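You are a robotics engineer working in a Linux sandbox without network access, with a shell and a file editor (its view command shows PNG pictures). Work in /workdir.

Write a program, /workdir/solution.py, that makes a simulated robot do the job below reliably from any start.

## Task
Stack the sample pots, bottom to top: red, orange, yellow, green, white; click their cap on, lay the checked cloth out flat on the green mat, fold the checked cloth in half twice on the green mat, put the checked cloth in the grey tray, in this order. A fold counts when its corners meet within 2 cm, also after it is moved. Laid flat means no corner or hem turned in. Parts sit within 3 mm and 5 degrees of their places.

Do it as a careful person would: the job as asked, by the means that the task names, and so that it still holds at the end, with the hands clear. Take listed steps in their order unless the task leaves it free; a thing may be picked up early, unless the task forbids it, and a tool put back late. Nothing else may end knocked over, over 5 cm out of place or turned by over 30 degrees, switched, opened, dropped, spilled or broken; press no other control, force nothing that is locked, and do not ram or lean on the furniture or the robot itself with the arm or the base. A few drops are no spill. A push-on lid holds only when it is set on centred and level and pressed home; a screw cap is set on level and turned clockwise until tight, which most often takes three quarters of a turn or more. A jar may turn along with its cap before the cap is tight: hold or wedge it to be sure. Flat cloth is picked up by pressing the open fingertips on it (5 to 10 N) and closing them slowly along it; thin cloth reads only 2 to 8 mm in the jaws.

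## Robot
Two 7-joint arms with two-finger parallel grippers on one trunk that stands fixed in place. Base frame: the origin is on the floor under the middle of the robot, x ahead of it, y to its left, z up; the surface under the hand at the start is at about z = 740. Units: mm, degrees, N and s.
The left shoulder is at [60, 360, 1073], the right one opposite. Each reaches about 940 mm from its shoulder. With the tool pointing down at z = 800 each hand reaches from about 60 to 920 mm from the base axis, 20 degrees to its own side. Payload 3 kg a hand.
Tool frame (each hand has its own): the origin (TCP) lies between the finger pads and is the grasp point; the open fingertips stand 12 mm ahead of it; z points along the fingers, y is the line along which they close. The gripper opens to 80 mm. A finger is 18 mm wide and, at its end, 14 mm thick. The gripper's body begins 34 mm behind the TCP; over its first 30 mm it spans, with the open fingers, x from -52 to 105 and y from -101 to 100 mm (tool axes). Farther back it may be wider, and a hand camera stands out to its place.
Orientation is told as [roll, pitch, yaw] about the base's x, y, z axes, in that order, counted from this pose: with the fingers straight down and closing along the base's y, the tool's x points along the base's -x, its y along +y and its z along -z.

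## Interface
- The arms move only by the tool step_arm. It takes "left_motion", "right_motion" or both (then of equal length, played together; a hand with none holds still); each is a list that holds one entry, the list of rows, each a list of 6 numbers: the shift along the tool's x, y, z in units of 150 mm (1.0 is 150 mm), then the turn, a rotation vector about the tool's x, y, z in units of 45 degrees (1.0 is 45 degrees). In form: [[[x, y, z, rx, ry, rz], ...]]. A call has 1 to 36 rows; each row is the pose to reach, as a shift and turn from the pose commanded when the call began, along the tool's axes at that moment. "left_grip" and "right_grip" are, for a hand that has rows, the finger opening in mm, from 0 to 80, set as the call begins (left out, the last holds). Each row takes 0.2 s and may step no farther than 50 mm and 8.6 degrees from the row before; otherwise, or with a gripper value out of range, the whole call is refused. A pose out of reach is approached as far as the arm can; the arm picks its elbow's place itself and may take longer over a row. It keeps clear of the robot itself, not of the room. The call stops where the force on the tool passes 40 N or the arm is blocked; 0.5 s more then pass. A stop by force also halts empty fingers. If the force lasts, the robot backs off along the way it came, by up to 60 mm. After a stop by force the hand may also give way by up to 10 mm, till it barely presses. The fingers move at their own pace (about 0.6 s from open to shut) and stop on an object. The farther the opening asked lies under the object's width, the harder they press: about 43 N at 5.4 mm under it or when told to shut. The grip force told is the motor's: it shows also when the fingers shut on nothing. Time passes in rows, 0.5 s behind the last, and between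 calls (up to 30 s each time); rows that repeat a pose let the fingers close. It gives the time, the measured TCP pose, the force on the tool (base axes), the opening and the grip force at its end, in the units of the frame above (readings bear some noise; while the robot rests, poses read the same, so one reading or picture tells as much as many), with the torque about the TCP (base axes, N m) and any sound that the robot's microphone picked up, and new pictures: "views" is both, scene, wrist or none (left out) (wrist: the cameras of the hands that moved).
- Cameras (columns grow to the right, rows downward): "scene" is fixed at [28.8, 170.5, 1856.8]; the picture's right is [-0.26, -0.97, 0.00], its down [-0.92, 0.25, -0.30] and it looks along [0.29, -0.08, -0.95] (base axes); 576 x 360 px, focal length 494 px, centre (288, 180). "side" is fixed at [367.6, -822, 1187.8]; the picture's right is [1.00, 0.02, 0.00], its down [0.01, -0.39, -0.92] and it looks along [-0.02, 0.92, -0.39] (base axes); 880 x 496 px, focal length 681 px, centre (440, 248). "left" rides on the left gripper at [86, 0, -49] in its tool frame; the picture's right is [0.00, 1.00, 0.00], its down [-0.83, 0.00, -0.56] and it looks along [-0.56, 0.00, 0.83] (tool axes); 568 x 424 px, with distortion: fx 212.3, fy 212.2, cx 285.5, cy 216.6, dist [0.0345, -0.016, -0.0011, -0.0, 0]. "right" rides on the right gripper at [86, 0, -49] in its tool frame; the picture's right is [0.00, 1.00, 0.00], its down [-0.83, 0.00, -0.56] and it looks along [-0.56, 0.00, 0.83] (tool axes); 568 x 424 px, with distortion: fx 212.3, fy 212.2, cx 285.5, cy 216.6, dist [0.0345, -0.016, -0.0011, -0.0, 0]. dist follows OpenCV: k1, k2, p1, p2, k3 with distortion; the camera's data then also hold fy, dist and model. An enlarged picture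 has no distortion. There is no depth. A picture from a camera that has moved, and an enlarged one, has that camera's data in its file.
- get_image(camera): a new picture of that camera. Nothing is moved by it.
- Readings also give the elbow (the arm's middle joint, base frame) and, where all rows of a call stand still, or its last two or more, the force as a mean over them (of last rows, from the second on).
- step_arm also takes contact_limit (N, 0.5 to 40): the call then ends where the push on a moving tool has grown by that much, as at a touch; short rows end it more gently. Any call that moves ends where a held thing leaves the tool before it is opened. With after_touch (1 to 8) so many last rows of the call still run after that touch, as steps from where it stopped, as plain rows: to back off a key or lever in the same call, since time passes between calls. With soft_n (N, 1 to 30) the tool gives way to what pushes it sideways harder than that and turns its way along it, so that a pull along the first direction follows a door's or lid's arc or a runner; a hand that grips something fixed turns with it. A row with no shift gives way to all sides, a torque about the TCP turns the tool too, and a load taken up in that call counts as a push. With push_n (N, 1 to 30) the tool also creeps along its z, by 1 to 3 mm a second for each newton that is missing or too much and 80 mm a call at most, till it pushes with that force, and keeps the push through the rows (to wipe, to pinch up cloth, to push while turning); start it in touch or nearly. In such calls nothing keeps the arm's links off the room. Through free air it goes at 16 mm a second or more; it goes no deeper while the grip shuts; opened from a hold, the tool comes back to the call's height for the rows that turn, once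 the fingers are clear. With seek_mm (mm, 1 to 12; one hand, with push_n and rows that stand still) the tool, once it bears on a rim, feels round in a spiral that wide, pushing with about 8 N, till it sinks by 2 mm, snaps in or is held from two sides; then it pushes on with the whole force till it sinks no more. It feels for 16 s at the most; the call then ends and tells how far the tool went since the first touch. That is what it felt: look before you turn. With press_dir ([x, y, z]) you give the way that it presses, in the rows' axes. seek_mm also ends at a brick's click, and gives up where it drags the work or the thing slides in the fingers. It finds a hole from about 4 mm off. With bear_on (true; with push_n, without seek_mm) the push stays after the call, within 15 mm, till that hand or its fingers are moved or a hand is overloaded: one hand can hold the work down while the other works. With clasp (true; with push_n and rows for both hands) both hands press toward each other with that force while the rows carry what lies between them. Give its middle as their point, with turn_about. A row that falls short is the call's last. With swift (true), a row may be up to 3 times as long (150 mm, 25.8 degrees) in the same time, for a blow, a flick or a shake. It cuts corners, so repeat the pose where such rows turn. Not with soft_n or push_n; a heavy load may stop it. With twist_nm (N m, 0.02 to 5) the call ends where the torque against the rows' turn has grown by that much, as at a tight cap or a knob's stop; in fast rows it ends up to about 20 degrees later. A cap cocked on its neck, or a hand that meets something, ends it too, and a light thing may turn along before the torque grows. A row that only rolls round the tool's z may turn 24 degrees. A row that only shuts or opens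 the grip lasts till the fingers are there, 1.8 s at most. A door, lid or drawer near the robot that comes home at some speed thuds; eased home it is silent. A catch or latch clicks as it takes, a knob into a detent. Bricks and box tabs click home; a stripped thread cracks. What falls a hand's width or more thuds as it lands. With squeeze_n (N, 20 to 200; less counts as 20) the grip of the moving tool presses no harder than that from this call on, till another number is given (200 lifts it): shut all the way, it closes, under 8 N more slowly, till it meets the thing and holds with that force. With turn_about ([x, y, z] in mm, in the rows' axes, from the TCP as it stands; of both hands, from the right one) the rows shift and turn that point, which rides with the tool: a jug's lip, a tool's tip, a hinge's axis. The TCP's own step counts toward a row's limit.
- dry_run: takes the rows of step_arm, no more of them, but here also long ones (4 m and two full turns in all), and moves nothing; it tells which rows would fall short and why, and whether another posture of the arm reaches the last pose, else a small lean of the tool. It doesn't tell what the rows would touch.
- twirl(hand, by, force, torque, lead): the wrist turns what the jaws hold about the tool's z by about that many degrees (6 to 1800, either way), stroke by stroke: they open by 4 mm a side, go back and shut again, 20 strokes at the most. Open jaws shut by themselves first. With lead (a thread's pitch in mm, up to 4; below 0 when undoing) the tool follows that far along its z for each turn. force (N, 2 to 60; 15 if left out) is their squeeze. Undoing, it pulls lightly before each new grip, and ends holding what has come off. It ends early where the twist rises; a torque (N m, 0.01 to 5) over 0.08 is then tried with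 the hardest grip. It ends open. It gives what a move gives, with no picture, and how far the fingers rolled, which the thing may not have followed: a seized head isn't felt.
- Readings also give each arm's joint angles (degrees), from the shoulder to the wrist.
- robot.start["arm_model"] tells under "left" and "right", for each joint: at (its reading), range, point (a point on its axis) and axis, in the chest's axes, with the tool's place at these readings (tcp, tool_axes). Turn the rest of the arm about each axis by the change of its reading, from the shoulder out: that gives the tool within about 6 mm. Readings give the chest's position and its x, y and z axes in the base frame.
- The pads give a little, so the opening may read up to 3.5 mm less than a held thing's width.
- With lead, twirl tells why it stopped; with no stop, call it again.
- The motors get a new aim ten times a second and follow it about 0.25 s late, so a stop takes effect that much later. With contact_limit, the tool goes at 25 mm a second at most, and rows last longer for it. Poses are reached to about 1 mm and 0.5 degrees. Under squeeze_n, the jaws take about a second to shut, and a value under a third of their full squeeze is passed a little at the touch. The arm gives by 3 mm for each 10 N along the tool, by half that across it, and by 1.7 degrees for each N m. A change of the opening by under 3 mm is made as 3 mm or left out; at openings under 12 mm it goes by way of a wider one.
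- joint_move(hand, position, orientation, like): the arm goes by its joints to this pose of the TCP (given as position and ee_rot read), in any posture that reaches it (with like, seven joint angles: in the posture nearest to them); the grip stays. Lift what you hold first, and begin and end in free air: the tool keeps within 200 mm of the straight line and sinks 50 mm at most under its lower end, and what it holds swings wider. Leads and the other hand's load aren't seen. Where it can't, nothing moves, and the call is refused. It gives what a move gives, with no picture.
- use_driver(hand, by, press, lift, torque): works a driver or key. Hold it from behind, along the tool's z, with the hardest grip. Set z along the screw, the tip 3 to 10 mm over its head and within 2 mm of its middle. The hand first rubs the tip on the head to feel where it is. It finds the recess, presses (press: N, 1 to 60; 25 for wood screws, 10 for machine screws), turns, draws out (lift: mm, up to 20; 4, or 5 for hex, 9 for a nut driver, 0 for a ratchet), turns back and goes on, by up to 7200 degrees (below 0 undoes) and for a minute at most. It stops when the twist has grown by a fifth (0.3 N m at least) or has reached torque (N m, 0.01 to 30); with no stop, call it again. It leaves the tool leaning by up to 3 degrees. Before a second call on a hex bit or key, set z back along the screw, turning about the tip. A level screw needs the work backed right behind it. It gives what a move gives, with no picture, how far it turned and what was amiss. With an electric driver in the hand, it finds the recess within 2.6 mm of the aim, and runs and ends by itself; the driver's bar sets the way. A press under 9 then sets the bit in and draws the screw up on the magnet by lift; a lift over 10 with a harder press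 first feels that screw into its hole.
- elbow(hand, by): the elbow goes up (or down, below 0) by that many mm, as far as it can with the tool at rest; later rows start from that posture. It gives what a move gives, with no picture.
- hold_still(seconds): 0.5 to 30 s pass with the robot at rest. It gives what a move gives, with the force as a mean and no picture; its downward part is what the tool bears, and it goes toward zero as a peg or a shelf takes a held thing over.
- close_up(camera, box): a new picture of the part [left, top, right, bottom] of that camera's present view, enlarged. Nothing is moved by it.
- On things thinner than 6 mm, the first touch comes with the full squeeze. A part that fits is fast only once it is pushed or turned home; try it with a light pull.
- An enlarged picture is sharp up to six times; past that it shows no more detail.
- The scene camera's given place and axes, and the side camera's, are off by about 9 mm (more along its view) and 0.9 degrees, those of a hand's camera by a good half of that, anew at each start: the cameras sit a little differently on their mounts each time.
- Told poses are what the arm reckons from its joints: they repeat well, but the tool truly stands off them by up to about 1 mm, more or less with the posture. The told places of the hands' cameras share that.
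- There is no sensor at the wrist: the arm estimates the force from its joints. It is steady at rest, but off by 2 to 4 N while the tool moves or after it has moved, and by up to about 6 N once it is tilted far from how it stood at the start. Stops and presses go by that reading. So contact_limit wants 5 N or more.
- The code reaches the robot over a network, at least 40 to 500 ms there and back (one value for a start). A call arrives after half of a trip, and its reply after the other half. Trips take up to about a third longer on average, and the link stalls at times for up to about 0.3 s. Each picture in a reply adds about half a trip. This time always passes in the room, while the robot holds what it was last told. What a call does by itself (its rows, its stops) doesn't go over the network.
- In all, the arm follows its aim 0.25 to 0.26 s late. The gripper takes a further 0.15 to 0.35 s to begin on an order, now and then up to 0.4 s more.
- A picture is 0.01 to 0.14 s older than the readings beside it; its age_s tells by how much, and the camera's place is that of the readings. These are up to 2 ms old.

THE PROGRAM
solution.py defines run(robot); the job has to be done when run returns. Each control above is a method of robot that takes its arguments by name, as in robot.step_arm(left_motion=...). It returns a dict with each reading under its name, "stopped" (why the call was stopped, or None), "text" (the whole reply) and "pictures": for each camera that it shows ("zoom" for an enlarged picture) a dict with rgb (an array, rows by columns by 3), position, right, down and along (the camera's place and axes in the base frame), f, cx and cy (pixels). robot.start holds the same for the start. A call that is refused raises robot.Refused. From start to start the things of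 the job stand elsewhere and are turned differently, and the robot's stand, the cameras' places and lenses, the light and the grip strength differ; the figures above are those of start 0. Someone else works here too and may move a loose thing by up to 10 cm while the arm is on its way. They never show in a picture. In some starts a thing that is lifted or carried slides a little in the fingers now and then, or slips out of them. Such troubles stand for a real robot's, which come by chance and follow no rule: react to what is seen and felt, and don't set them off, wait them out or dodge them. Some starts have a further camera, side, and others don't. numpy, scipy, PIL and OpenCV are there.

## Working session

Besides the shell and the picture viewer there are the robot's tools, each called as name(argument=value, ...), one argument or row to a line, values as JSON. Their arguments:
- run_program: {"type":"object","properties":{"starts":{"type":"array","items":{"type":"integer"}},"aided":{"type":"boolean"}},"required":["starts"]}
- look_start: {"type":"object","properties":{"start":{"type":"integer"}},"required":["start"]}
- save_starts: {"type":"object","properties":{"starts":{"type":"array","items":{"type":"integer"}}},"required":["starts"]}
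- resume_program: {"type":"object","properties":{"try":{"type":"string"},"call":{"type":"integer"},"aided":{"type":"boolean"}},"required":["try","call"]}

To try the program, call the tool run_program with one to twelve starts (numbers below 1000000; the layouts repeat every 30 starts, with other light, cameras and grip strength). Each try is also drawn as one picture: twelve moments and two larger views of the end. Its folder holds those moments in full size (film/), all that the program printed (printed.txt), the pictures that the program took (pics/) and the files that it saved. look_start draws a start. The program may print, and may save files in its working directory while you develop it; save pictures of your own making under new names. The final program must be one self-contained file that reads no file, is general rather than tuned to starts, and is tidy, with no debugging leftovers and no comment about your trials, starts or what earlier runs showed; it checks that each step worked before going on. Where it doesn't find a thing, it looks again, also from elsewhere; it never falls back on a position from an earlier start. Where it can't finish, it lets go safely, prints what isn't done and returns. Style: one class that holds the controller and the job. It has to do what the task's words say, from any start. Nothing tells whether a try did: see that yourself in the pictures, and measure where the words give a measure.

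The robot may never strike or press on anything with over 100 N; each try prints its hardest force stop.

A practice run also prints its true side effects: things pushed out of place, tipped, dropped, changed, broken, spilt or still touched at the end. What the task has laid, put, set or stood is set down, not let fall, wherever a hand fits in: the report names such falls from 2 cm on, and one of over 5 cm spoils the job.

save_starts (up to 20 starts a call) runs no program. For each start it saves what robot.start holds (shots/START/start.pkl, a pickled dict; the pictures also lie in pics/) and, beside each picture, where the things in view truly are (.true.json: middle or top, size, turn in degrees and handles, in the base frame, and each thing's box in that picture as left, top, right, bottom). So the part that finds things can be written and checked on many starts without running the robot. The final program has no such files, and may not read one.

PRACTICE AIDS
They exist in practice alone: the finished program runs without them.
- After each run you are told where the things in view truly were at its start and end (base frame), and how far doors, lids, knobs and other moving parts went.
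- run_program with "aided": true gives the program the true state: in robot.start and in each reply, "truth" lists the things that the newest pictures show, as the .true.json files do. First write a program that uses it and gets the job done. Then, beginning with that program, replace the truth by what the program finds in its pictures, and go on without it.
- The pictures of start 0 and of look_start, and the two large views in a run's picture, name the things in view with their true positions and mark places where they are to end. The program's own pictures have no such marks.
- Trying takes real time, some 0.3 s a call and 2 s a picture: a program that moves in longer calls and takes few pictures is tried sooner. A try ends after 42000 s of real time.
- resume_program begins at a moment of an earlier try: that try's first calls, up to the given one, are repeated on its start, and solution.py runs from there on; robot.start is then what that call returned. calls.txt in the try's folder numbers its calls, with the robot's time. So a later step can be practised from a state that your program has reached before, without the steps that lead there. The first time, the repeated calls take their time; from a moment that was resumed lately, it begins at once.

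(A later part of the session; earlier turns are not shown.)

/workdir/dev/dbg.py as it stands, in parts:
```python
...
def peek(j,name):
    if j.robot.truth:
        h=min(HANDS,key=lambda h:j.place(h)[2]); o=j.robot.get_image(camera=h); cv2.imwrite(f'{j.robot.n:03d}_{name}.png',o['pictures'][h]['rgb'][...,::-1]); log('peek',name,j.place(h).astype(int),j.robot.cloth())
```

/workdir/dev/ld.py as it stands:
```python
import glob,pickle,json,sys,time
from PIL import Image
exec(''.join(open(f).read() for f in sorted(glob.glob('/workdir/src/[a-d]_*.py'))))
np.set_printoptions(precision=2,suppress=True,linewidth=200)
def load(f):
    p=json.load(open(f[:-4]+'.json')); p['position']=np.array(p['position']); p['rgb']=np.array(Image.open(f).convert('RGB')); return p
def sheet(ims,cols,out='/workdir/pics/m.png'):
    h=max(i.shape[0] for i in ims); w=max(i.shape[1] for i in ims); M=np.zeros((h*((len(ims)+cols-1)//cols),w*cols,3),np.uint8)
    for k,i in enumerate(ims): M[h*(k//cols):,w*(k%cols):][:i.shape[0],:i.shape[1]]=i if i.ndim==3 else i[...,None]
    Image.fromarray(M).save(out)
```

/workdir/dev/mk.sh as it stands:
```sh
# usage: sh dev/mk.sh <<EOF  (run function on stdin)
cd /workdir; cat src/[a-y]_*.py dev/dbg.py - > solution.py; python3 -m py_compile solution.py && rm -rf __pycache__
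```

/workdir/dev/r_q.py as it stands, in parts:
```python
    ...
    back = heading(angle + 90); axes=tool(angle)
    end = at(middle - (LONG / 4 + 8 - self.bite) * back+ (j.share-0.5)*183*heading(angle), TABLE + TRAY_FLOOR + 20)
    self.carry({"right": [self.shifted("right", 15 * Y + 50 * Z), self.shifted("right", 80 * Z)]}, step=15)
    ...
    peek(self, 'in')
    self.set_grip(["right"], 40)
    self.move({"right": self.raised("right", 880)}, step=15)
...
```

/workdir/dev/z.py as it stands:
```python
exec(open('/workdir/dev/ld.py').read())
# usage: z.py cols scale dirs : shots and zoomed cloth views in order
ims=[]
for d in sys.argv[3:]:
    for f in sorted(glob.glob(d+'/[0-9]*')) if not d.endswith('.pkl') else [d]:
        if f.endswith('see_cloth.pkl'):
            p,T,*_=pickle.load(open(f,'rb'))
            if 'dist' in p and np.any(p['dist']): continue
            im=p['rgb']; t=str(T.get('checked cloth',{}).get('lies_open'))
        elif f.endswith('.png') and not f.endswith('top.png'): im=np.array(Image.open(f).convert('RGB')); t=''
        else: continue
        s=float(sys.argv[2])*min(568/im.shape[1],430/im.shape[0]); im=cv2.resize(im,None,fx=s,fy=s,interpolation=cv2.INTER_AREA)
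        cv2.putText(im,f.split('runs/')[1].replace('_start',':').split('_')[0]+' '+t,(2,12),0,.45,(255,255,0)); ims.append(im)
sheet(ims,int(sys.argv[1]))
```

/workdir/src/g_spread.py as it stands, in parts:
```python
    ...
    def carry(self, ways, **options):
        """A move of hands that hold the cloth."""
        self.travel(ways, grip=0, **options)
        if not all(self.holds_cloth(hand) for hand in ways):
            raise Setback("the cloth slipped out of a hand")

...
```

resume_program(
  try="041_start8",
  call=224,
  aided=true,
)

```text
start 8: the program ran to its end; ended at 482 s after 31 calls; force stops 0; side effects: none; picture: runs/045_start8/film.png
truly, at the start (base frame, mm): red sample pot middle [397.0, 17.0, 760.0], turned -23.0 degrees; orange sample pot middle [322.0, -185.0, 760.0], turned -80.0 degrees; yellow sample pot middle [404.0, -174.0, 760.0], turned 61.0 degrees; green sample pot middle [391.0, -77.0, 760.0], turned -114.0 degrees; white sample pot middle [302.0, 39.0, 760.0], turned -103.0 degrees; black pot cap middle [299.0, -55.0, 748.0], turned -153.0 degrees; checked cloth middle [486.0, 278.0, 764.0], its own corners [[459.0, 250.0, 741.0], [525.0, 181.0, 741.0], [432.0, 258.0, 772.0], [423.0, 429.0, 741.0]], 17% lying open; green mat top [498.0, 345.0, 740.0], turned -90.0 degrees; grey tray top [573.0, -95.0, 744.0], turned -90.0 degrees; grey tray middle [573.0, -95.0, 755.0], turned -90.0 degrees
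truly, at the end (base frame, mm): red sample pot middle [397.0, 17.0, 760.0], turned -23.0 degrees; orange sample pot middle [322.0, -185.0, 760.0], turned -80.0 degrees; yellow sample pot middle [404.0, -174.0, 760.0], turned 61.0 degrees; green sample pot middle [391.0, -77.0, 760.0], turned -114.0 degrees; white sample pot middle [302.0, 39.0, 760.0], turned -103.0 degrees; black pot cap middle [299.0, -55.0, 748.0], turned -153.0 degrees; checked cloth middle [568.0, -73.0, 749.0], its own corners [[478.0, 19.0, 754.0], [479.0, 7.0, 753.0], [488.0, 30.0, 760.0], [492.0, 30.0, 763.0]], 26% lying open; green mat top [498.0, 345.0, 740.0], turned -90.0 degrees; grey tray top [573.0, -95.0, 744.0], turned -90.0 degrees; grey tray middle [573.0, -95.0, 755.0], turned -90.0 degrees; yellow t-shirt middle [391.0, 795.0, 770.0], its own corners (two of the hem, then the upper outer ends) [[314.0, 816.0, 742.0], [380.0, 766.0, 744.0], [379.0, 709.0, 741.0], [336.0, 884.0, 741.0]], the middle of its top edge [490.0, 770.0, 749.0], 17% lying open
```

```bash
cd /workdir && grep -E "^(cloth|peek|END|shot)|carry<|press<" $(dev/L)/log.txt | cut -c1-170; python3 dev/z.py 5 0.6 $(dev/L)
```

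```text
cloth 0.268 [213 211 180 185] [4, 4, 3] [[480, 287, 749], [484, 284, 751], [485, 287, 741], [488, 288, 742]] 0.27 top762 d[3, 5, 9, 10, 10, 10]
#5 450.1 press<run r[572.9  95.  765.9] [1.9 0.1 0.7] F-1.2 o45.6 g0 j3=-9 
#6 452.9 press<run r[572.9  95.6 754.8] [2.  0.1 0.7] F-0.1 o45.6 g0 j3=-8 stopped in row 11 (right hand): 
#7 454.2 press<run r[572.9  95.2 753.9] [ 2.3 -0.1  0.7] F5.4 o45.6 g0 j3=-8 
peek shut [573 116 754] [[482, 292, 749], [485, 286, 751], [486, 292, 741], [489, 293, 743]] 0.24 top768 d[3, 7, 8, 9, 11, 11]
#21 469.7 carry<run r[571.9 116.2 829.8] [2.1 0.  0.7] F-1.1 o2.3 g16 j3=-9 
peek up [571 116 829] [[480, 270, 749], [482, 263, 751], [484, 270, 741], [487, 271, 743]] 0.21 top831 d[3, 7, 8, 9, 12, 12]
#23 473.2 carry<run r[ 572.8 -125.7  813.6] [-0.1 -0.1  0. ] F-0.7 o2.3 g15 j3=-13 
#24 475.3 carry<run r[ 572.6 -166.6  763. ] [-0.1 -0.1 -0.1] F0.3 o2.3 g15 j3=-11 
peek in [ 572 -166  763] [[478, 18, 755], [479, 6, 753], [488, 30, 760], [492, 30, 763]] 0.26 top772 d[5, 12, 16, 20, 26, 29]
peek off [ 572 -166  879] [[478, 19, 754], [479, 7, 753], [488, 30, 760], [492, 30, 763]] 0.26 top766 d[5, 12, 16, 19, 25, 28]
shot end [[478, 19, 754], [479, 7, 753], [488, 30, 760], [492, 30, 763]] 0.26 top766 d[5, 12, 16, 19, 25, 28]
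```

View /workdir/pics/m.png

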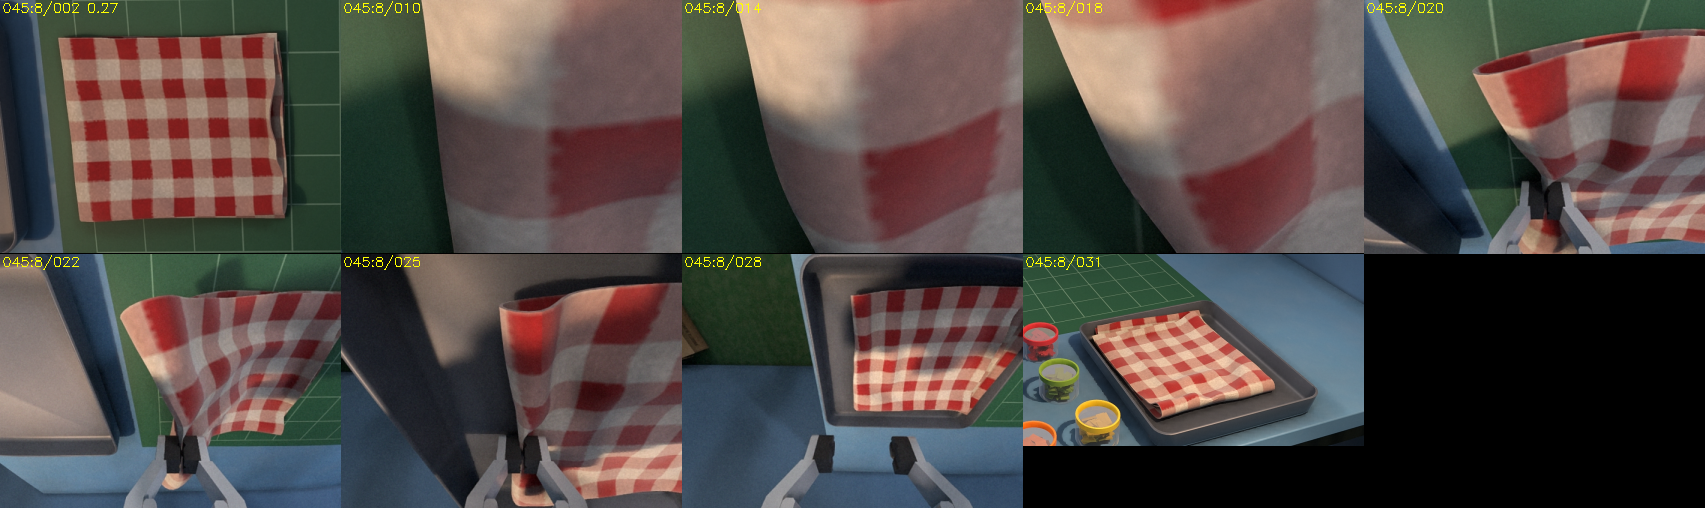

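```bash
cd /workdir && sed -i '/if k%3==1/d; s/(LONG \/ 4 + 8 - self.bite)/j.stop/; s/self.set_grip(\["right"\], 40)/self.set_grip(["right"], 22)/' dev/r_q.py && (cat dev/h8.txt; echo "    j.bite,j.gap,j.roll,j.share,j.depth,j.follow,j.stride,j.stop=19,7,3,0.5,3,0.55,4,92"; cat dev/r_q.py) | sh dev/mk.sh
```

```text
(no output)
```

resume_program(
  try="041_start8",
  call=224,
  aided=true,
)

```text
start 8: the program crashed; ended at 463 s after 13 calls; force stops 0; side effects: none; picture: runs/046_start8/film.png
truly, at the start (base frame, mm): red sample pot middle [397.0, 17.0, 760.0], turned -23.0 degrees; orange sample pot middle [322.0, -185.0, 760.0], turned -80.0 degrees; yellow sample pot middle [404.0, -174.0, 760.0], turned 61.0 degrees; green sample pot middle [391.0, -77.0, 760.0], turned -114.0 degrees; white sample pot middle [302.0, 39.0, 760.0], turned -103.0 degrees; black pot cap middle [299.0, -55.0, 748.0], turned -153.0 degrees; checked cloth middle [486.0, 278.0, 764.0], its own corners [[459.0, 250.0, 741.0], [525.0, 181.0, 741.0], [432.0, 258.0, 772.0], [423.0, 429.0, 741.0]], 17% lying open; green mat top [498.0, 345.0, 740.0], turned -90.0 degrees; grey tray top [573.0, -95.0, 744.0], turned -90.0 degrees; grey tray middle [573.0, -95.0, 755.0], turned -90.0 degrees
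truly, at the end (base frame, mm): red sample pot middle [397.0, 17.0, 760.0], turned -23.0 degrees; orange sample pot middle [322.0, -185.0, 760.0], turned -80.0 degrees; yellow sample pot middle [404.0, -174.0, 760.0], turned 61.0 degrees; green sample pot middle [391.0, -77.0, 760.0], turned -114.0 degrees; white sample pot middle [302.0, 39.0, 760.0], turned -103.0 degrees; black pot cap middle [299.0, -55.0, 748.0], turned -153.0 degrees; checked cloth middle [569.0, 188.0, 744.0], its own corners [[480.0, 285.0, 749.0], [484.0, 282.0, 751.0], [485.0, 286.0, 741.0], [488.0, 287.0, 742.0]], 27% lying open; green mat top [498.0, 345.0, 740.0], turned -90.0 degrees; grey tray top [573.0, -95.0, 744.0], turned -90.0 degrees; grey tray middle [573.0, -95.0, 755.0], turned -90.0 degrees; yellow t-shirt middle [391.0, 795.0, 770.0], its own corners (two of the hem, then the upper outer ends) [[314.0, 816.0, 742.0], [380.0, 766.0, 744.0], [379.0, 709.0, 741.0], [336.0, 884.0, 741.0]], the middle of its top edge [490.0, 770.0, 749.0], 17% lying open
Traceback (most recent call last):
  File "solution.py", line 1112, in run
    self.carry({"right": [self.shifted("right", 15 * Y + 50 * Z), self.shifted("right", 80 * Z)]}, step=15)
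    ~~~~~~~~~~^^^^^^^^^^^^^^^^^^^^^^^^^^^^^^^^^^^^^^^^^^^^^^^^^^^^^^^^^^^^^^^^^^^^^^^^^^^^^^^^^^^^^^^^^^^^^
  File "solution.py", line 808, in carry
    raise Setback("the cloth slipped out of a hand")
<run_path>.Setback: the cloth slipped out of a hand
```

```bash
cd /workdir && grep -E "^(peek|END|shot)|carry<" $(dev/L)/log.txt | cut -c1-170; (cat dev/h8.txt; echo "    j.bite,j.gap,j.roll,j.share,j.depth,j.follow,j.stride,j.stop=64,6,2.5,0.5,5,0.55,4,85"; cat dev/r_q.py) | sh dev/mk.sh
```

```text
peek shut [572  95 755] [[480, 285, 749], [484, 282, 751], [485, 286, 741], [488, 287, 742]] 0.27 top762 d[3, 5, 9, 10, 10, 11]
#13 463.3 carry<run r[571.7  95.  831. ] [2.7 0.1 0.8] F-0.3 o0.0 g35 j3=-10 
```

resume_program(
  try="041_start8",
  call=224,
  aided=true,
)

```text
start 8: the program ran to its end; ended at 491 s after 34 calls; force stops 0; side effects: none; picture: runs/047_start8/film.png
truly, at the start (base frame, mm): red sample pot middle [397.0, 17.0, 760.0], turned -23.0 degrees; orange sample pot middle [322.0, -185.0, 760.0], turned -80.0 degrees; yellow sample pot middle [404.0, -174.0, 760.0], turned 61.0 degrees; green sample pot middle [391.0, -77.0, 760.0], turned -114.0 degrees; white sample pot middle [302.0, 39.0, 760.0], turned -103.0 degrees; black pot cap middle [299.0, -55.0, 748.0], turned -153.0 degrees; checked cloth middle [486.0, 278.0, 764.0], its own corners [[459.0, 250.0, 741.0], [525.0, 181.0, 741.0], [432.0, 258.0, 772.0], [423.0, 429.0, 741.0]], 17% lying open; green mat top [498.0, 345.0, 740.0], turned -90.0 degrees; grey tray top [573.0, -95.0, 744.0], turned -90.0 degrees; grey tray middle [573.0, -95.0, 755.0], turned -90.0 degrees
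truly, at the end (base frame, mm): red sample pot middle [397.0, 17.0, 760.0], turned -23.0 degrees; orange sample pot middle [322.0, -185.0, 760.0], turned -80.0 degrees; yellow sample pot middle [404.0, -174.0, 760.0], turned 61.0 degrees; green sample pot middle [391.0, -77.0, 760.0], turned -114.0 degrees; white sample pot middle [302.0, 39.0, 760.0], turned -103.0 degrees; black pot cap middle [299.0, -55.0, 748.0], turned -153.0 degrees; checked cloth middle [565.0, -119.0, 749.0], its own corners [[474.0, -26.0, 755.0], [476.0, -35.0, 754.0], [480.0, -20.0, 745.0], [482.0, -22.0, 747.0]], 25% lying open; green mat top [498.0, 345.0, 740.0], turned -90.0 degrees; grey tray top [573.0, -95.0, 744.0], turned -90.0 degrees; grey tray middle [573.0, -95.0, 755.0], turned -90.0 degrees; yellow t-shirt middle [391.0, 795.0, 770.0], its own corners (two of the hem, then the upper outer ends) [[314.0, 816.0, 742.0], [380.0, 766.0, 744.0], [379.0, 709.0, 741.0], [336.0, 884.0, 741.0]], the middle of its top edge [490.0, 770.0, 749.0], 17% lying open
```

```bash
cd /workdir && grep -E "^(peek|END|shot)|carry<" $(dev/L)/log.txt | cut -c1-170; python3 dev/z.py 6 0.55 runs/046_start8 $(dev/L)
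```

```text
peek shut [573 143 754] [[480, 292, 749], [484, 288, 751], [485, 291, 741], [488, 293, 742]] 0.23 top772 d[3, 6, 9, 10, 10, 11]
#24 477.8 carry<run r[571.  142.4 828.3] [2.5 0.2 0.7] F-1.7 o6.5 g22 j3=-8 
peek up [571 142 828] [[474, 259, 749], [476, 253, 750], [478, 259, 741], [481, 260, 742]] 0.19 top846 d[3, 6, 8, 9, 11, 11]
#26 481.7 carry<run r[ 571.9 -139.4  814. ] [ 0.   0.  -0.1] F-0.7 o6.5 g22 j3=-13 
#27 483.8 carry<run r[ 572.2 -180.2  763.9] [ 0.   0.1 -0.2] F-0.5 o6.5 g22 j3=-11 
peek in [ 572 -180  763] [[474, -26, 755], [477, -36, 755], [480, -20, 745], [482, -22, 748]] 0.23 top782 d[4, 10, 11, 13, 16, 19]
peek off [ 572 -179  880] [[474, -26, 755], [476, -35, 754], [480, -20, 745], [482, -22, 747]] 0.25 top772 d[3, 9, 12, 13, 15, 17]
shot end [[474, -26, 755], [476, -35, 754], [480, -20, 745], [482, -22, 747]] 0.25 top772 d[3, 9, 12, 13, 15, 17]
```

View /workdir/pics/m.png

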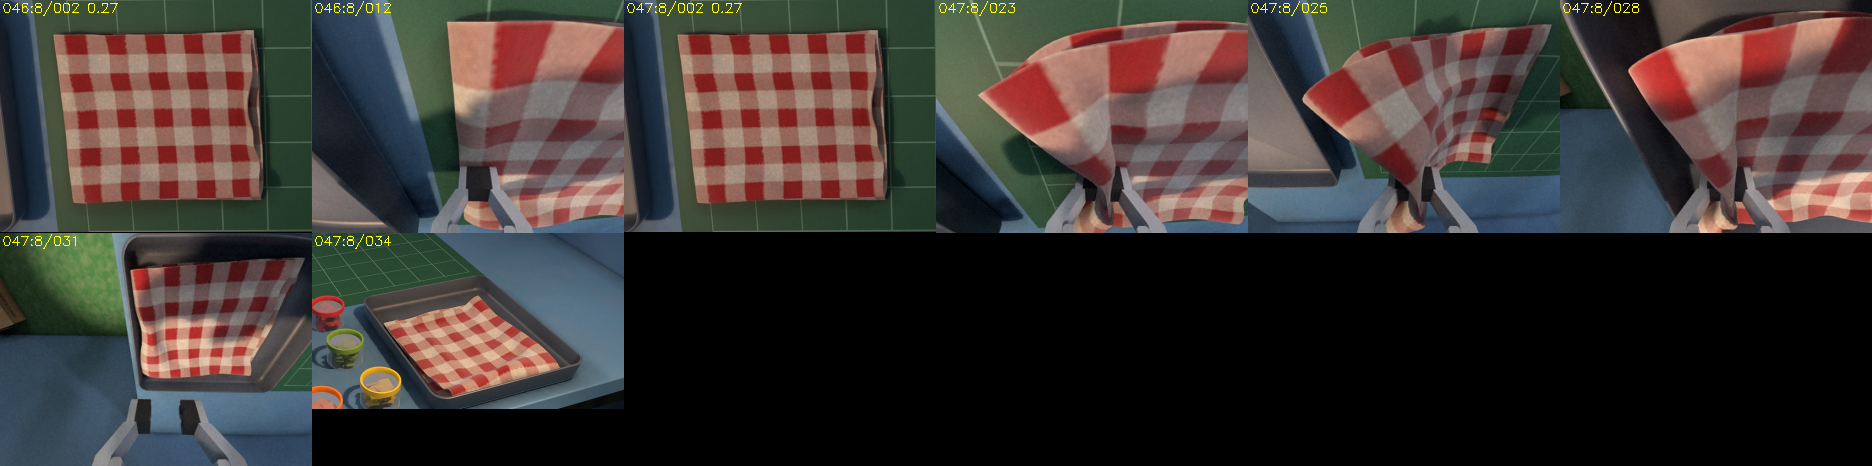

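```bash
cd /workdir && sed -i 's/^    self.carry({"right": \[(end + 125.*/    self.carry({"right": (end + 125 * back + 75 * Z, axes)}, step=20); peek(j,"a"); self.carry({"right": (end + 40 * back + 50 * Z, axes)}, step=20); peek(j,"b")/' dev/r_q.py && (cat dev/h8.txt; echo "    j.bite,j.gap,j.roll,j.share,j.depth,j.follow,j.stride,j.stop=72,6,2.5,0.5,5,1.0,5,50"; cat dev/r_q.py) | sh dev/mk.sh
```

```text
(no output)
```

resume_program(
  try="041_start8",
  call=224,
  aided=true,
)

```text
start 8: the program ran to its end; ended at 491 s after 36 calls; force stops 0; side effects: none; picture: runs/048_start8/film.png
truly, at the start (base frame, mm): red sample pot middle [397.0, 17.0, 760.0], turned -23.0 degrees; orange sample pot middle [322.0, -185.0, 760.0], turned -80.0 degrees; yellow sample pot middle [404.0, -174.0, 760.0], turned 61.0 degrees; green sample pot middle [391.0, -77.0, 760.0], turned -114.0 degrees; white sample pot middle [302.0, 39.0, 760.0], turned -103.0 degrees; black pot cap middle [299.0, -55.0, 748.0], turned -153.0 degrees; checked cloth middle [486.0, 278.0, 764.0], its own corners [[459.0, 250.0, 741.0], [525.0, 181.0, 741.0], [432.0, 258.0, 772.0], [423.0, 429.0, 741.0]], 17% lying open; green mat top [498.0, 345.0, 740.0], turned -90.0 degrees; grey tray top [573.0, -95.0, 744.0], turned -90.0 degrees; grey tray middle [573.0, -95.0, 755.0], turned -90.0 degrees
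truly, at the end (base frame, mm): red sample pot middle [397.0, 17.0, 760.0], turned -23.0 degrees; orange sample pot middle [322.0, -185.0, 760.0], turned -80.0 degrees; yellow sample pot middle [404.0, -174.0, 760.0], turned 61.0 degrees; green sample pot middle [391.0, -77.0, 760.0], turned -114.0 degrees; white sample pot middle [302.0, 39.0, 760.0], turned -103.0 degrees; black pot cap middle [299.0, -55.0, 748.0], turned -153.0 degrees; checked cloth middle [571.0, -85.0, 749.0], its own corners [[480.0, 11.0, 754.0], [481.0, 1.0, 754.0], [484.0, 13.0, 745.0], [487.0, 13.0, 747.0]], 26% lying open; green mat top [498.0, 345.0, 740.0], turned -90.0 degrees; grey tray top [573.0, -95.0, 744.0], turned -90.0 degrees; grey tray middle [573.0, -95.0, 755.0], turned -90.0 degrees; yellow t-shirt middle [391.0, 795.0, 770.0], its own corners (two of the hem, then the upper outer ends) [[314.0, 816.0, 742.0], [380.0, 766.0, 744.0], [379.0, 709.0, 741.0], [336.0, 884.0, 741.0]], the middle of its top edge [490.0, 770.0, 749.0], 17% lying open
```

```bash
cd /workdir && cut -c1-150 $(dev/L)/log.txt | tail -n +5 ; python3 dev/z.py 4 0.6 $(dev/L)
```

```text
#6 453.0 press<run r[572.5 111.6 754.2] [ 2.5 -0.2  0.5] F0.7 o79.4 g0 j3=-8 stopped in row 10 (right hand): 
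#7 454.6 press<run r[572.1 111.4 753.8] [2.1 0.  0.8] F10.0 o79.8 g0 j3=-8 
#8 456.2 run<<module> r[573.4 113.8 753.5] [2.1 0.2 0.4] F11.5 o73.0 g2 j3=-8 
#9 457.5 run<<module> r[574.  118.9 753.4] [2.2 0.1 0.6] F11.4 o66.1 g3 j3=-8 
#10 458.9 run<<module> r[573.3 124.5 753.5] [2.3 0.  0.7] F9.4 o61.9 g1 j3=-8 
#11 460.3 run<<module> r[573.5 129.1 753.5] [ 2.4 -0.1  0.6] F11.5 o57.0 g1 j3=-8 
#12 461.6 run<<module> r[573.1 134.1 753.5] [2.6 0.  0.8] F11.2 o51.3 g2 j3=-8 
#13 463.0 run<<module> r[572.8 139.2 753.5] [ 2.8 -0.1  0.8] F10.6 o46.4 g0 j3=-8 
#14 464.4 run<<module> r[573.2 145.3 753.4] [2.9 0.  0.7] F10.3 o41.0 g0 j3=-8 
#15 465.7 run<<module> r[572.6 151.4 753.5] [3.1 0.  0.7] F9.4 o37.2 g0 j3=-7 
#16 467.1 run<<module> r[572.5 155.8 753.9] [ 2.8 -0.2  0.7] F9.8 o31.5 g1 j3=-8 
#17 468.4 run<<module> r[572.8 161.2 753.8] [2.9 0.  1. ] F9.4 o26.6 g1 j3=-7 
#18 469.8 run<<module> r[572.4 166.4 753.8] [3.  0.1 0.9] F9.2 o22.0 g1 j3=-7 
#19 471.2 run<<module> r[572.6 170.8 754.1] [2.7 0.1 0.8] F8.2 o17.9 g4 j3=-8 
#20 472.8 run<<module> r[573.1 175.5 754.9] [2.8 0.1 0.6] F1.0 o4.9 g35 j3=-8 stopped in row 1 (right hand): the held thing left the tool
#21 474.2 run<<module> r[573.2 183.8 754.3] [ 3.1 -0.1  0.6] F10.2 o4.9 g45 j3=-7 
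peek shut [573 183 754] [[475, 330, 749], [479, 326, 751], [480, 330, 741], [483, 331, 742]] 0.22 top771 d[3, 6, 9, 10, 10, 11]
#23 476.5 carry<run r[571.3 182.6 827.6] [2.4 0.4 0.7] F-0.7 o4.9 g45 j3=-8 
peek up [571 182 827] [[476, 297, 749], [479, 293, 751], [481, 297, 741], [483, 298, 742]] 0.18 top844 d[2, 5, 9, 9, 10, 11]
#25 479.6 carry<run r[572.6 -19.1 838.1] [0.  0.1 0.1] F-0.8 o4.9 g45 j3=-11 
peek a [572 -19 838] [[483, 105, 747], [485, 99, 749], [488, 105, 741], [490, 106, 742]] 0.19 top855 d[2, 6, 7, 8, 10, 11]
#27 481.6 carry<run r[ 573.3 -104.7  813.5] [0.  0.  0.1] F-0.8 o4.9 g45 j3=-13 
peek b [ 573 -104  813] [[477, 12, 754], [478, 3, 754], [481, 14, 745], [484, 14, 747]] 0.19 top830 d[3, 9, 10, 10, 14, 14]
#29 483.9 carry<run r[ 573.2 -144.7  763.1] [0.  0.1 0.1] F-1.3 o4.9 g45 j3=-10 
peek in [ 573 -144  763] [[480, 10, 754], [481, 0, 755], [484, 13, 745], [487, 12, 747]] 0.23 top779 d[3, 10, 10, 10, 15, 16]
#31 485.8 run<<module> r[ 573.2 -144.7  763.2] [0.  0.1 0.1] F-1.5 o22.0 g0 j3=-10 
#32 488.1 run<<module> r[ 573.2 -144.8  879.1] [0.  0.  0.1] F-0.7 o22.0 g0 j3=-15 
peek off [ 573 -144  879] [[480, 11, 754], [481, 1, 754], [484, 13, 745], [487, 13, 747]] 0.26 top768 d[3, 10, 10, 10, 15, 15]
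#34 490.3 park<run r[ 476.5 -135.9 1049.2] [0.  0.  0.1] F-0.7 o22.0 g0 j3=-13 
shot end [[480, 11, 754], [481, 1, 754], [484, 13, 745], [487, 13, 747]] 0.26 top768 d[3, 10, 10, 10, 15, 15]
```

View /workdir/pics/m.png

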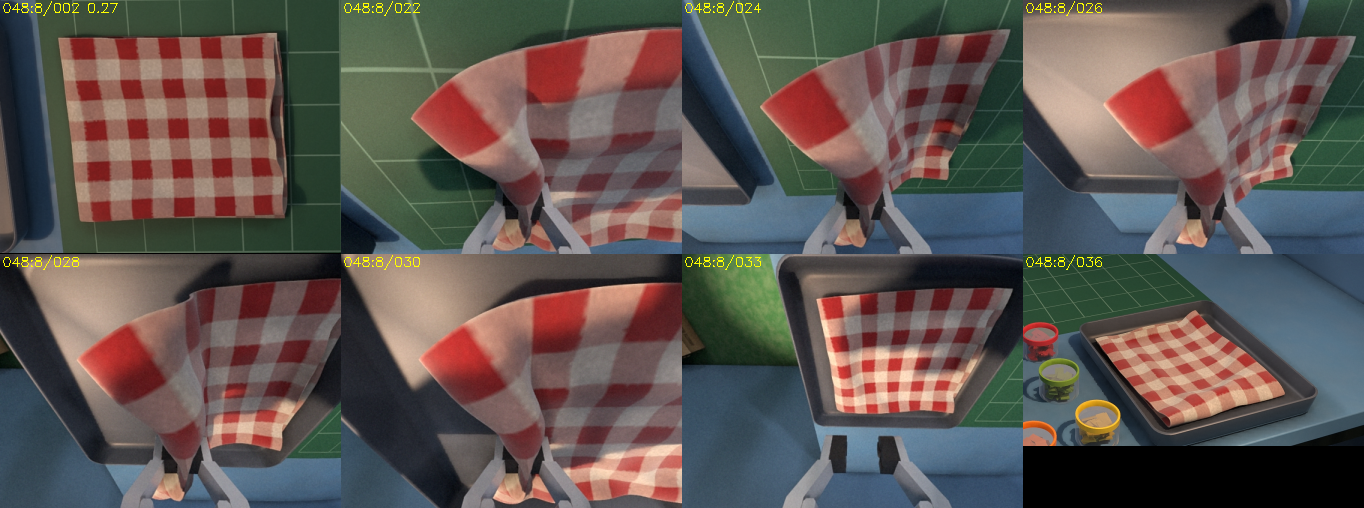

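```bash
cd /workdir && python3 - <<'EOF'
s=open('dev/r_q.py').read()
import re
s=re.sub(r'    self.carry\(\{"right": \(end \+ 125.*\n','    for b,h,st in j.path:\n        self.carry({"right": (end + b * back + h * Z, axes)}, step=st); peek(j,"a")\n',s)
open('dev/r_q.py','w').write(s)
EOF
(cat dev/h8.txt; echo "    j.path=[(190,75,20),(150,75,6),(110,75,6),(70,70,6),(40,50,6)]; j.bite,j.gap,j.roll,j.share,j.depth,j.follow,j.stride,j.stop=72,6,2.5,0.5,5,0.8,5,58"; cat dev/r_q.py) | sh dev/mk.sh
```

```text
(no output)
```

resume_program(
  try="041_start8",
  call=224,
  aided=true,
)

```text
start 8: the program ran to its end; ended at 497 s after 42 calls; force stops 0; side effects: none; picture: runs/049_start8/film.png
truly, at the start (base frame, mm): red sample pot middle [397.0, 17.0, 760.0], turned -23.0 degrees; orange sample pot middle [322.0, -185.0, 760.0], turned -80.0 degrees; yellow sample pot middle [404.0, -174.0, 760.0], turned 61.0 degrees; green sample pot middle [391.0, -77.0, 760.0], turned -114.0 degrees; white sample pot middle [302.0, 39.0, 760.0], turned -103.0 degrees; black pot cap middle [299.0, -55.0, 748.0], turned -153.0 degrees; checked cloth middle [486.0, 278.0, 764.0], its own corners [[459.0, 250.0, 741.0], [525.0, 181.0, 741.0], [432.0, 258.0, 772.0], [423.0, 429.0, 741.0]], 17% lying open; green mat top [498.0, 345.0, 740.0], turned -90.0 degrees; grey tray top [573.0, -95.0, 744.0], turned -90.0 degrees; grey tray middle [573.0, -95.0, 755.0], turned -90.0 degrees
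truly, at the end (base frame, mm): red sample pot middle [397.0, 17.0, 760.0], turned -23.0 degrees; orange sample pot middle [322.0, -185.0, 760.0], turned -80.0 degrees; yellow sample pot middle [404.0, -174.0, 760.0], turned 61.0 degrees; green sample pot middle [391.0, -77.0, 760.0], turned -114.0 degrees; white sample pot middle [302.0, 39.0, 760.0], turned -103.0 degrees; black pot cap middle [299.0, -55.0, 748.0], turned -153.0 degrees; checked cloth middle [572.0, -93.0, 749.0], its own corners [[482.0, 3.0, 754.0], [484.0, -5.0, 755.0], [487.0, 5.0, 745.0], [490.0, 5.0, 747.0]], 26% lying open; green mat top [498.0, 345.0, 740.0], turned -90.0 degrees; grey tray top [573.0, -95.0, 744.0], turned -90.0 degrees; grey tray middle [573.0, -95.0, 755.0], turned -90.0 degrees; yellow t-shirt middle [391.0, 795.0, 770.0], its own corners (two of the hem, then the upper outer ends) [[314.0, 816.0, 742.0], [380.0, 766.0, 744.0], [379.0, 709.0, 741.0], [336.0, 884.0, 741.0]], the middle of its top edge [490.0, 770.0, 749.0], 17% lying open
```

```bash
cd /workdir && grep -E "^(peek|END|shot)" $(dev/L)/log.txt | cut -c1-170; grep -m1 "carry<" $(dev/L)/log.txt; (cat dev/h8.txt; echo "    j.path=[(250,150,15),(125,165,20),(105,130,8),(70,95,8),(30,50,8)]; j.bite,j.gap,j.roll,j.share,j.depth,j.follow,j.stride,j.stop=72,6,2.5,0.5,5,0.8,5,58"; cat dev/r_q.py) | sh dev/mk.sh
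```

```text
peek shut [572 168 754] [[480, 310, 749], [484, 307, 751], [485, 310, 741], [488, 311, 742]] 0.21 top773 d[3, 5, 9, 10, 10, 10]
peek up [571 168 826] [[481, 289, 749], [484, 285, 750], [486, 289, 741], [488, 290, 742]] 0.19 top844 d[2, 5, 9, 9, 10, 10]
peek a [572  37 838] [[483, 142, 749], [486, 138, 750], [488, 142, 741], [490, 143, 742]] 0.17 top856 d[2, 5, 9, 9, 10, 10]
peek a [573  -2 837] [[483, 119, 748], [487, 114, 750], [488, 119, 741], [491, 120, 742]] 0.19 top855 d[3, 6, 8, 10, 10, 10]
peek a [573 -43 838] [[484, 89, 746], [488, 83, 749], [488, 87, 741], [490, 88, 741]] 0.19 top855 d[2, 6, 7, 7, 8, 9]
peek a [573 -82 832] [[482, 59, 772], [484, 50, 776], [488, 50, 751], [490, 58, 762]] 0.2 top849 d[10, 12, 13, 17, 23, 25]
peek a [ 572 -112  812] [[477, 14, 754], [479, 6, 755], [482, 17, 745], [485, 17, 747]] 0.2 top830 d[3, 8, 10, 11, 14, 15]
peek in [ 573 -153  762] [[482, 3, 754], [484, -5, 755], [487, 5, 745], [490, 5, 747]] 0.23 top784 d[3, 8, 10, 10, 14, 14]
peek off [ 572 -153  878] [[482, 3, 754], [484, -5, 755], [487, 5, 745], [490, 5, 747]] 0.26 top767 d[3, 8, 10, 10, 14, 14]
shot end [[482, 3, 754], [484, -5, 755], [487, 5, 745], [490, 5, 747]] 0.26 top767 d[3, 8, 10, 10, 14, 14]
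#23 477.2 carry<run r[571.2 168.7 826.6] [2.7 0.2 1. ] F-2.2 o6.5 g17 j3=-8 
```

resume_program(
  try="041_start8",
  call=224,
  aided=true,
)

```text
start 8: the program ran to its end; ended at 499 s after 42 calls; force stops 0; side effects: none; picture: runs/050_start8/film.png
truly, at the start (base frame, mm): red sample pot middle [397.0, 17.0, 760.0], turned -23.0 degrees; orange sample pot middle [322.0, -185.0, 760.0], turned -80.0 degrees; yellow sample pot middle [404.0, -174.0, 760.0], turned 61.0 degrees; green sample pot middle [391.0, -77.0, 760.0], turned -114.0 degrees; white sample pot middle [302.0, 39.0, 760.0], turned -103.0 degrees; black pot cap middle [299.0, -55.0, 748.0], turned -153.0 degrees; checked cloth middle [486.0, 278.0, 764.0], its own corners [[459.0, 250.0, 741.0], [525.0, 181.0, 741.0], [432.0, 258.0, 772.0], [423.0, 429.0, 741.0]], 17% lying open; green mat top [498.0, 345.0, 740.0], turned -90.0 degrees; grey tray top [573.0, -95.0, 744.0], turned -90.0 degrees; grey tray middle [573.0, -95.0, 755.0], turned -90.0 degrees
truly, at the end (base frame, mm): red sample pot middle [397.0, 17.0, 760.0], turned -23.0 degrees; orange sample pot middle [322.0, -185.0, 760.0], turned -80.0 degrees; yellow sample pot middle [404.0, -174.0, 760.0], turned 61.0 degrees; green sample pot middle [391.0, -77.0, 760.0], turned -114.0 degrees; white sample pot middle [302.0, 39.0, 760.0], turned -103.0 degrees; black pot cap middle [299.0, -55.0, 748.0], turned -153.0 degrees; checked cloth middle [572.0, -100.0, 754.0], its own corners [[480.0, -38.0, 745.0], [483.0, -10.0, 746.0], [500.0, -64.0, 745.0], [493.0, -44.0, 745.0]], 23% lying open; green mat top [498.0, 345.0, 740.0], turned -90.0 degrees; grey tray top [573.0, -95.0, 744.0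], turned -90.0 degrees; grey tray middle [573.0, -95.0, 755.0], turned -90.0 degrees; yellow t-shirt middle [391.0, 795.0, 770.0], its own corners (two of the hem, then the upper outer ends) [[314.0, 816.0, 742.0], [380.0, 766.0, 744.0], [379.0, 709.0, 741.0], [336.0, 884.0, 741.0]], the middle of its top edge [490.0, 770.0, 749.0], 17% lying open
```

```bash
cd /workdir && grep -E "^(peek|END|shot)" $(dev/L)/log.txt | cut -c1-170; grep -m1 "carry<" $(dev/L)/log.txt
```

```text
peek shut [573 169 754] [[477, 308, 749], [481, 306, 751], [482, 309, 741], [485, 310, 742]] 0.21 top769 d[3, 4, 9, 10, 10, 10]
peek up [572 168 826] [[473, 279, 749], [476, 277, 751], [478, 280, 741], [480, 281, 743]] 0.18 top842 d[3, 4, 9, 9, 9, 10]
peek a [573  97 912] [[475, 102, 755], [481, 118, 761], [489, 79, 744], [488, 91, 749]] 0.08 top927 d[13, 18, 18, 29, 30, 43]
peek a [573 -28 927] [[475, -46, 772], [483, -29, 774], [501, -91, 764], [495, -70, 765]] 0.08 top942 d[18, 21, 32, 43, 52, 65]
peek a [573 -48 892] [[481, -39, 745], [483, -4, 746], [504, -66, 745], [497, -49, 746]] 0.1 top907 d[18, 18, 35, 35, 47, 65]
peek a [572 -83 857] [[481, -37, 745], [481, 9, 745], [504, -65, 745], [497, -48, 745]] 0.15 top871 d[18, 19, 36, 46, 59, 77]
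peek a [ 573 -122  812] [[481, -37, 745], [483, 7, 745], [504, -65, 745], [496, -47, 745]] 0.18 top827 d[18, 19, 36, 44, 55, 75]
peek in [ 572 -152  763] [[481, -39, 745], [484, -11, 750], [500, -64, 745], [494, -44, 745]] 0.2 top777 d[13, 20, 28, 31, 34, 55]
peek off [ 572 -153  878] [[480, -38, 745], [483, -10, 746], [500, -64, 745], [493, -44, 745]] 0.23 top776 d[14, 21, 28, 32, 35, 56]
shot end [[480, -38, 745], [483, -10, 746], [500, -64, 745], [493, -44, 745]] 0.23 top776 d[14, 21, 28, 32, 35, 56]
#23 478.4 carry<run r[572.3 168.3 826.9] [2.5 0.2 0.8] F-1.4 o4.9 g45 j3=-8 
```

```bash
cd /workdir && sed -i 's/self.carry({"right": \[self.shifted("right", 15 \* Y + 50 \* Z), self.shifted("right", 80 \* Z)\]}, step=15)/self.carry({"right": self.shifted("right", 65 * Z - 25*Y)}, step=10)/' dev/r_q.py && sed -i 's/; peek(j,"a")/; shot(j,"a",j.place("right")-30*Z,130)/' dev/r_q.py && (cat dev/h8.txt; echo "    j.path=[(230,50,10),(190,50,8),(150,50,8),(110,50,8),(70,50,8),(35,40,8)]; j.bite,j.gap,j.roll,j.share,j.depth,j.follow,j.stride,j.stop=72,6,2.5,0.5,5,0.8,5,58"; cat dev/r_q.py) | sh dev/mk.sh
```

```text
(no output)
```

resume_program(
  try="041_start8",
  call=224,
  aided=true,
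)

```text
start 8: the program ran to its end; ended at 499 s after 44 calls; force stops 0; side effects: none; picture: runs/051_start8/film.png
truly, at the start (base frame, mm): red sample pot middle [397.0, 17.0, 760.0], turned -23.0 degrees; orange sample pot middle [322.0, -185.0, 760.0], turned -80.0 degrees; yellow sample pot middle [404.0, -174.0, 760.0], turned 61.0 degrees; green sample pot middle [391.0, -77.0, 760.0], turned -114.0 degrees; white sample pot middle [302.0, 39.0, 760.0], turned -103.0 degrees; black pot cap middle [299.0, -55.0, 748.0], turned -153.0 degrees; checked cloth middle [486.0, 278.0, 764.0], its own corners [[459.0, 250.0, 741.0], [525.0, 181.0, 741.0], [432.0, 258.0, 772.0], [423.0, 429.0, 741.0]], 17% lying open; green mat top [498.0, 345.0, 740.0], turned -90.0 degrees; grey tray top [573.0, -95.0, 744.0], turned -90.0 degrees; grey tray middle [573.0, -95.0, 755.0], turned -90.0 degrees
truly, at the end (base frame, mm): red sample pot middle [397.0, 17.0, 760.0], turned -23.0 degrees; orange sample pot middle [322.0, -185.0, 760.0], turned -80.0 degrees; yellow sample pot middle [404.0, -174.0, 760.0], turned 61.0 degrees; green sample pot middle [391.0, -77.0, 760.0], turned -114.0 degrees; white sample pot middle [302.0, 39.0, 760.0], turned -103.0 degrees; black pot cap middle [299.0, -55.0, 748.0], turned -153.0 degrees; checked cloth middle [570.0, -94.0, 749.0], its own corners [[484.0, 6.0, 755.0], [485.0, -5.0, 754.0], [490.0, 9.0, 745.0], [492.0, 9.0, 747.0]], 26% lying open; green mat top [498.0, 345.0, 740.0], turned -90.0 degrees; grey tray top [573.0, -95.0, 744.0], turned -90.0 degrees; grey tray middle [573.0, -95.0, 755.0], turned -90.0 degrees; yellow t-shirt middle [391.0, 795.0, 770.0], its own corners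 (two of the hem, then the upper outer ends) [[314.0, 816.0, 742.0], [380.0, 766.0, 744.0], [379.0, 709.0, 741.0], [336.0, 884.0, 741.0]], the middle of its top edge [490.0, 770.0, 749.0], 17% lying open
```

```bash
cd /workdir && grep -E "^(peek|END|shot)" $(dev/L)/log.txt | cut -c1-170; grep -m1 "carry<" $(dev/L)/log.txt; python3 dev/z.py 6 0.55 $(dev/L)
```

```text
peek shut [572 169 754] [[485, 316, 749], [489, 312, 751], [490, 316, 741], [493, 317, 742]] 0.21 top771 d[3, 6, 9, 10, 10, 11]
peek up [571 144 811] [[482, 280, 750], [485, 272, 751], [487, 280, 741], [490, 281, 742]] 0.2 top828 d[3, 8, 10, 11, 12, 13]
shot a [[482, 210, 750], [485, 202, 751], [486, 210, 741], [489, 211, 742]] 0.2 top829 d[3, 8, 9, 10, 12, 13]
shot a [[482, 172, 750], [485, 164, 751], [487, 173, 741], [490, 173, 742]] 0.2 top829 d[3, 8, 10, 11, 13, 13]
shot a [[484, 141, 750], [486, 133, 751], [488, 141, 741], [491, 142, 742]] 0.21 top829 d[3, 8, 9, 10, 12, 13]
shot a [[483, 101, 747], [486, 92, 749], [488, 100, 741], [491, 101, 742]] 0.2 top831 d[3, 7, 9, 9, 11, 12]
shot a [[481, 56, 775], [482, 44, 781], [487, 52, 754], [489, 58, 764]] 0.2 top831 d[11, 13, 13, 22, 23, 28]
shot a [[481, 22, 755], [482, 12, 754], [487, 26, 745], [489, 25, 748]] 0.21 top821 d[3, 10, 11, 12, 15, 17]
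peek in [ 573 -153  764] [[484, 6, 755], [485, -5, 754], [490, 9, 745], [492, 9, 748]] 0.23 top781 d[3, 11, 11, 12, 16, 17]
peek off [ 573 -153  880] [[484, 6, 755], [485, -5, 754], [490, 9, 745], [492, 9, 747]] 0.26 top769 d[2, 11, 11, 12, 17, 17]
shot end [[484, 6, 755], [485, -5, 754], [490, 9, 745], [492, 9, 747]] 0.26 top769 d[2, 11, 11, 12, 17, 17]
#23 478.3 carry<run r[571.6 144.1 811.1] [2.5 0.3 0.7] F-1.6 o6.8 g26 j3=-8 
```

View /workdir/pics/m.png

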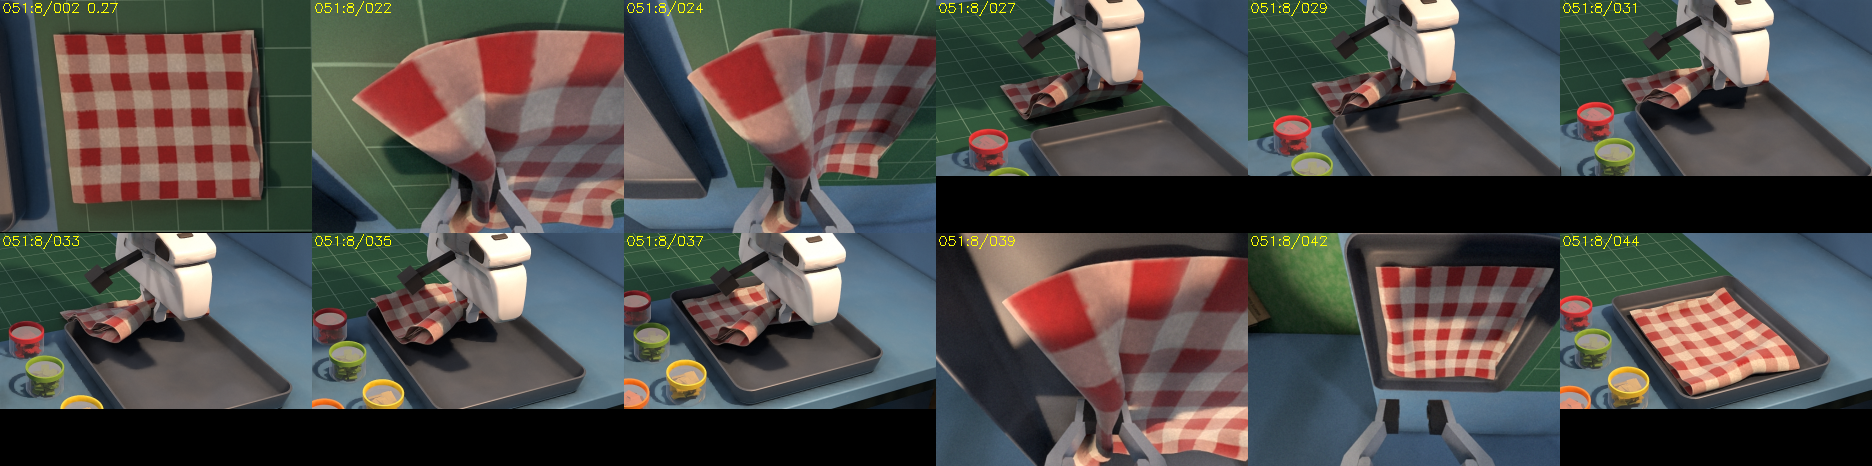

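```bash
cd /workdir && cat dev/sub.py dev/ev.py dev/tv.py dev/ld.py dev/lg.sh; cat dev/r_spread.py
```

```text
def sub(f,a,b):
    f='/workdir/src/'+f; s=open(f).read(); assert a in s,(f,a); open(f,'w').write(s.replace(a,b))
def between(f,a,b,new):
    f='/workdir/src/'+f; s=open(f).read(); i=s.index(a); k=s.index(b,i) if b else len(s); open(f,'w').write(s[:i]+new+s[k:])
import sys,re
for d in sys.argv[1:]:
    out=[]; n=''
    for l in open(d+'/log.txt'):
        l=l.rstrip()
        if l.startswith('#'):
            n=l.split()[0]; f=l.split()[2].split('<')[0]
            for k,t in ((r'limit at (\d+)','F'),('left the tool','LEFT'),('blocked','BLK'),('meet','MEET')):
                m=re.search(k,l)
                if m and not(t=='LEFT' and f=='pinch'): out.append(f'{n}{f}:{t}{m.group(1) if m.groups() else ""}')
        elif l.startswith('span'): out.append('sp%d'%float(l.split()[1]))
        elif l.startswith('cloth'):
            m=re.search(r'\]\] ([\d.]+)',l); out.append(f'({int(100*float(m.group(1) if m else l.split()[1]))})')
        elif re.match('SETBACK|FLAT|FOLD|DONE|GIVE',l): out.append(n+l[:60].replace('FLAT ','').replace('SETBACK','!'))
    print(d[5:],' '.join(out))
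exec(open('/workdir/dev/ld.py').read())
# usage: tv.py cell cols dir:from:to ...   rows of top views
cell=float(sys.argv[1]); cols=int(sys.argv[2]); ims=[]
for a in sys.argv[3:]:
    d,lo,hi=(a.split(':')+['9999'])[:3] if ':' in a else (a,0,9999)
    for f in sorted(glob.glob('runs/'+d.replace('_','_start')+'/*see_cloth.pkl')):
        n=int(f.split('/')[-1].split('_')[0])
        if not int(lo)<=n<=int(hi): continue
        p,T,mat,pose=pickle.load(open(f,'rb'))
        if 'dist' in p and np.any(p['dist']): continue
        g=level_grid(mat+2*Z,(240,310),cell); im=colours_at(dict(p,rgb=cv2.GaussianBlur(p['rgb'],(0,0),.5*cell)),g)[0].copy()
        for c in T.get('checked cloth',{}).get('own_corners',[]):
            cv2.circle(im,(int((c[1]-g[0,0,1])/cell),int((c[0]-g[0,0,0])/cell)),2,(0,255,255),-1)
        cv2.putText(im,f"{d[4:]}#{n} {T.get('checked cloth',{}).get('lies_open','')}",(2,12),0,.45,(255,255,0)); ims.append(im)
    while cols>0 and len(ims)%cols: ims.append(ims[-1]*0)
sheet(ims,abs(cols))
import glob,pickle,json,sys,time
from PIL import Image
exec(''.join(open(f).read() for f in sorted(glob.glob('/workdir/src/[a-d]_*.py'))))
np.set_printoptions(precision=2,suppress=True,linewidth=200)
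def load(f):
    p=json.load(open(f[:-4]+'.json')); p['position']=np.array(p['position']); p['rgb']=np.array(Image.open(f).convert('RGB')); return p
def sheet(ims,cols,out='/workdir/pics/m.png'):
    h=max(i.shape[0] for i in ims); w=max(i.shape[1] for i in ims); M=np.zeros((h*((len(ims)+cols-1)//cols),w*cols,3),np.uint8)
    for k,i in enumerate(ims): M[h*(k//cols):,w*(k%cols):][:i.shape[0],:i.shape[1]]=i if i.ndim==3 else i[...,None]
    Image.fromarray(M).save(out)
# usage: lg.sh dir from to
awk -v a=$2 -v b=$3 '/^#/{n=substr($1,2)+0} n>=a&&n<=b' $1/log.txt | sed -E 's/([0-9])\.[0-9]? *([] ])/\1\2/1; s/([0-9]\.[0-9]{2})[0-9]+/\1/g; s/ +/ /g; s/<[a-z_]+//; s/ j3=[-0-9]+//g' | python3 -c "
import sys,re
for l in sys.stdin: print(re.sub(r'\[[^\[\]]*\]',lambda m:re.sub(r'\.\d*','',m.group(0)),l.rstrip())[:190])"
def run(robot):
    j=Job(Spy(robot)); j.get_bearings()
    for k in range(2):
        try: j.spread(); log('FLAT'); break
        except Setback as e: log('SETBACK',e); j.put_down()
```

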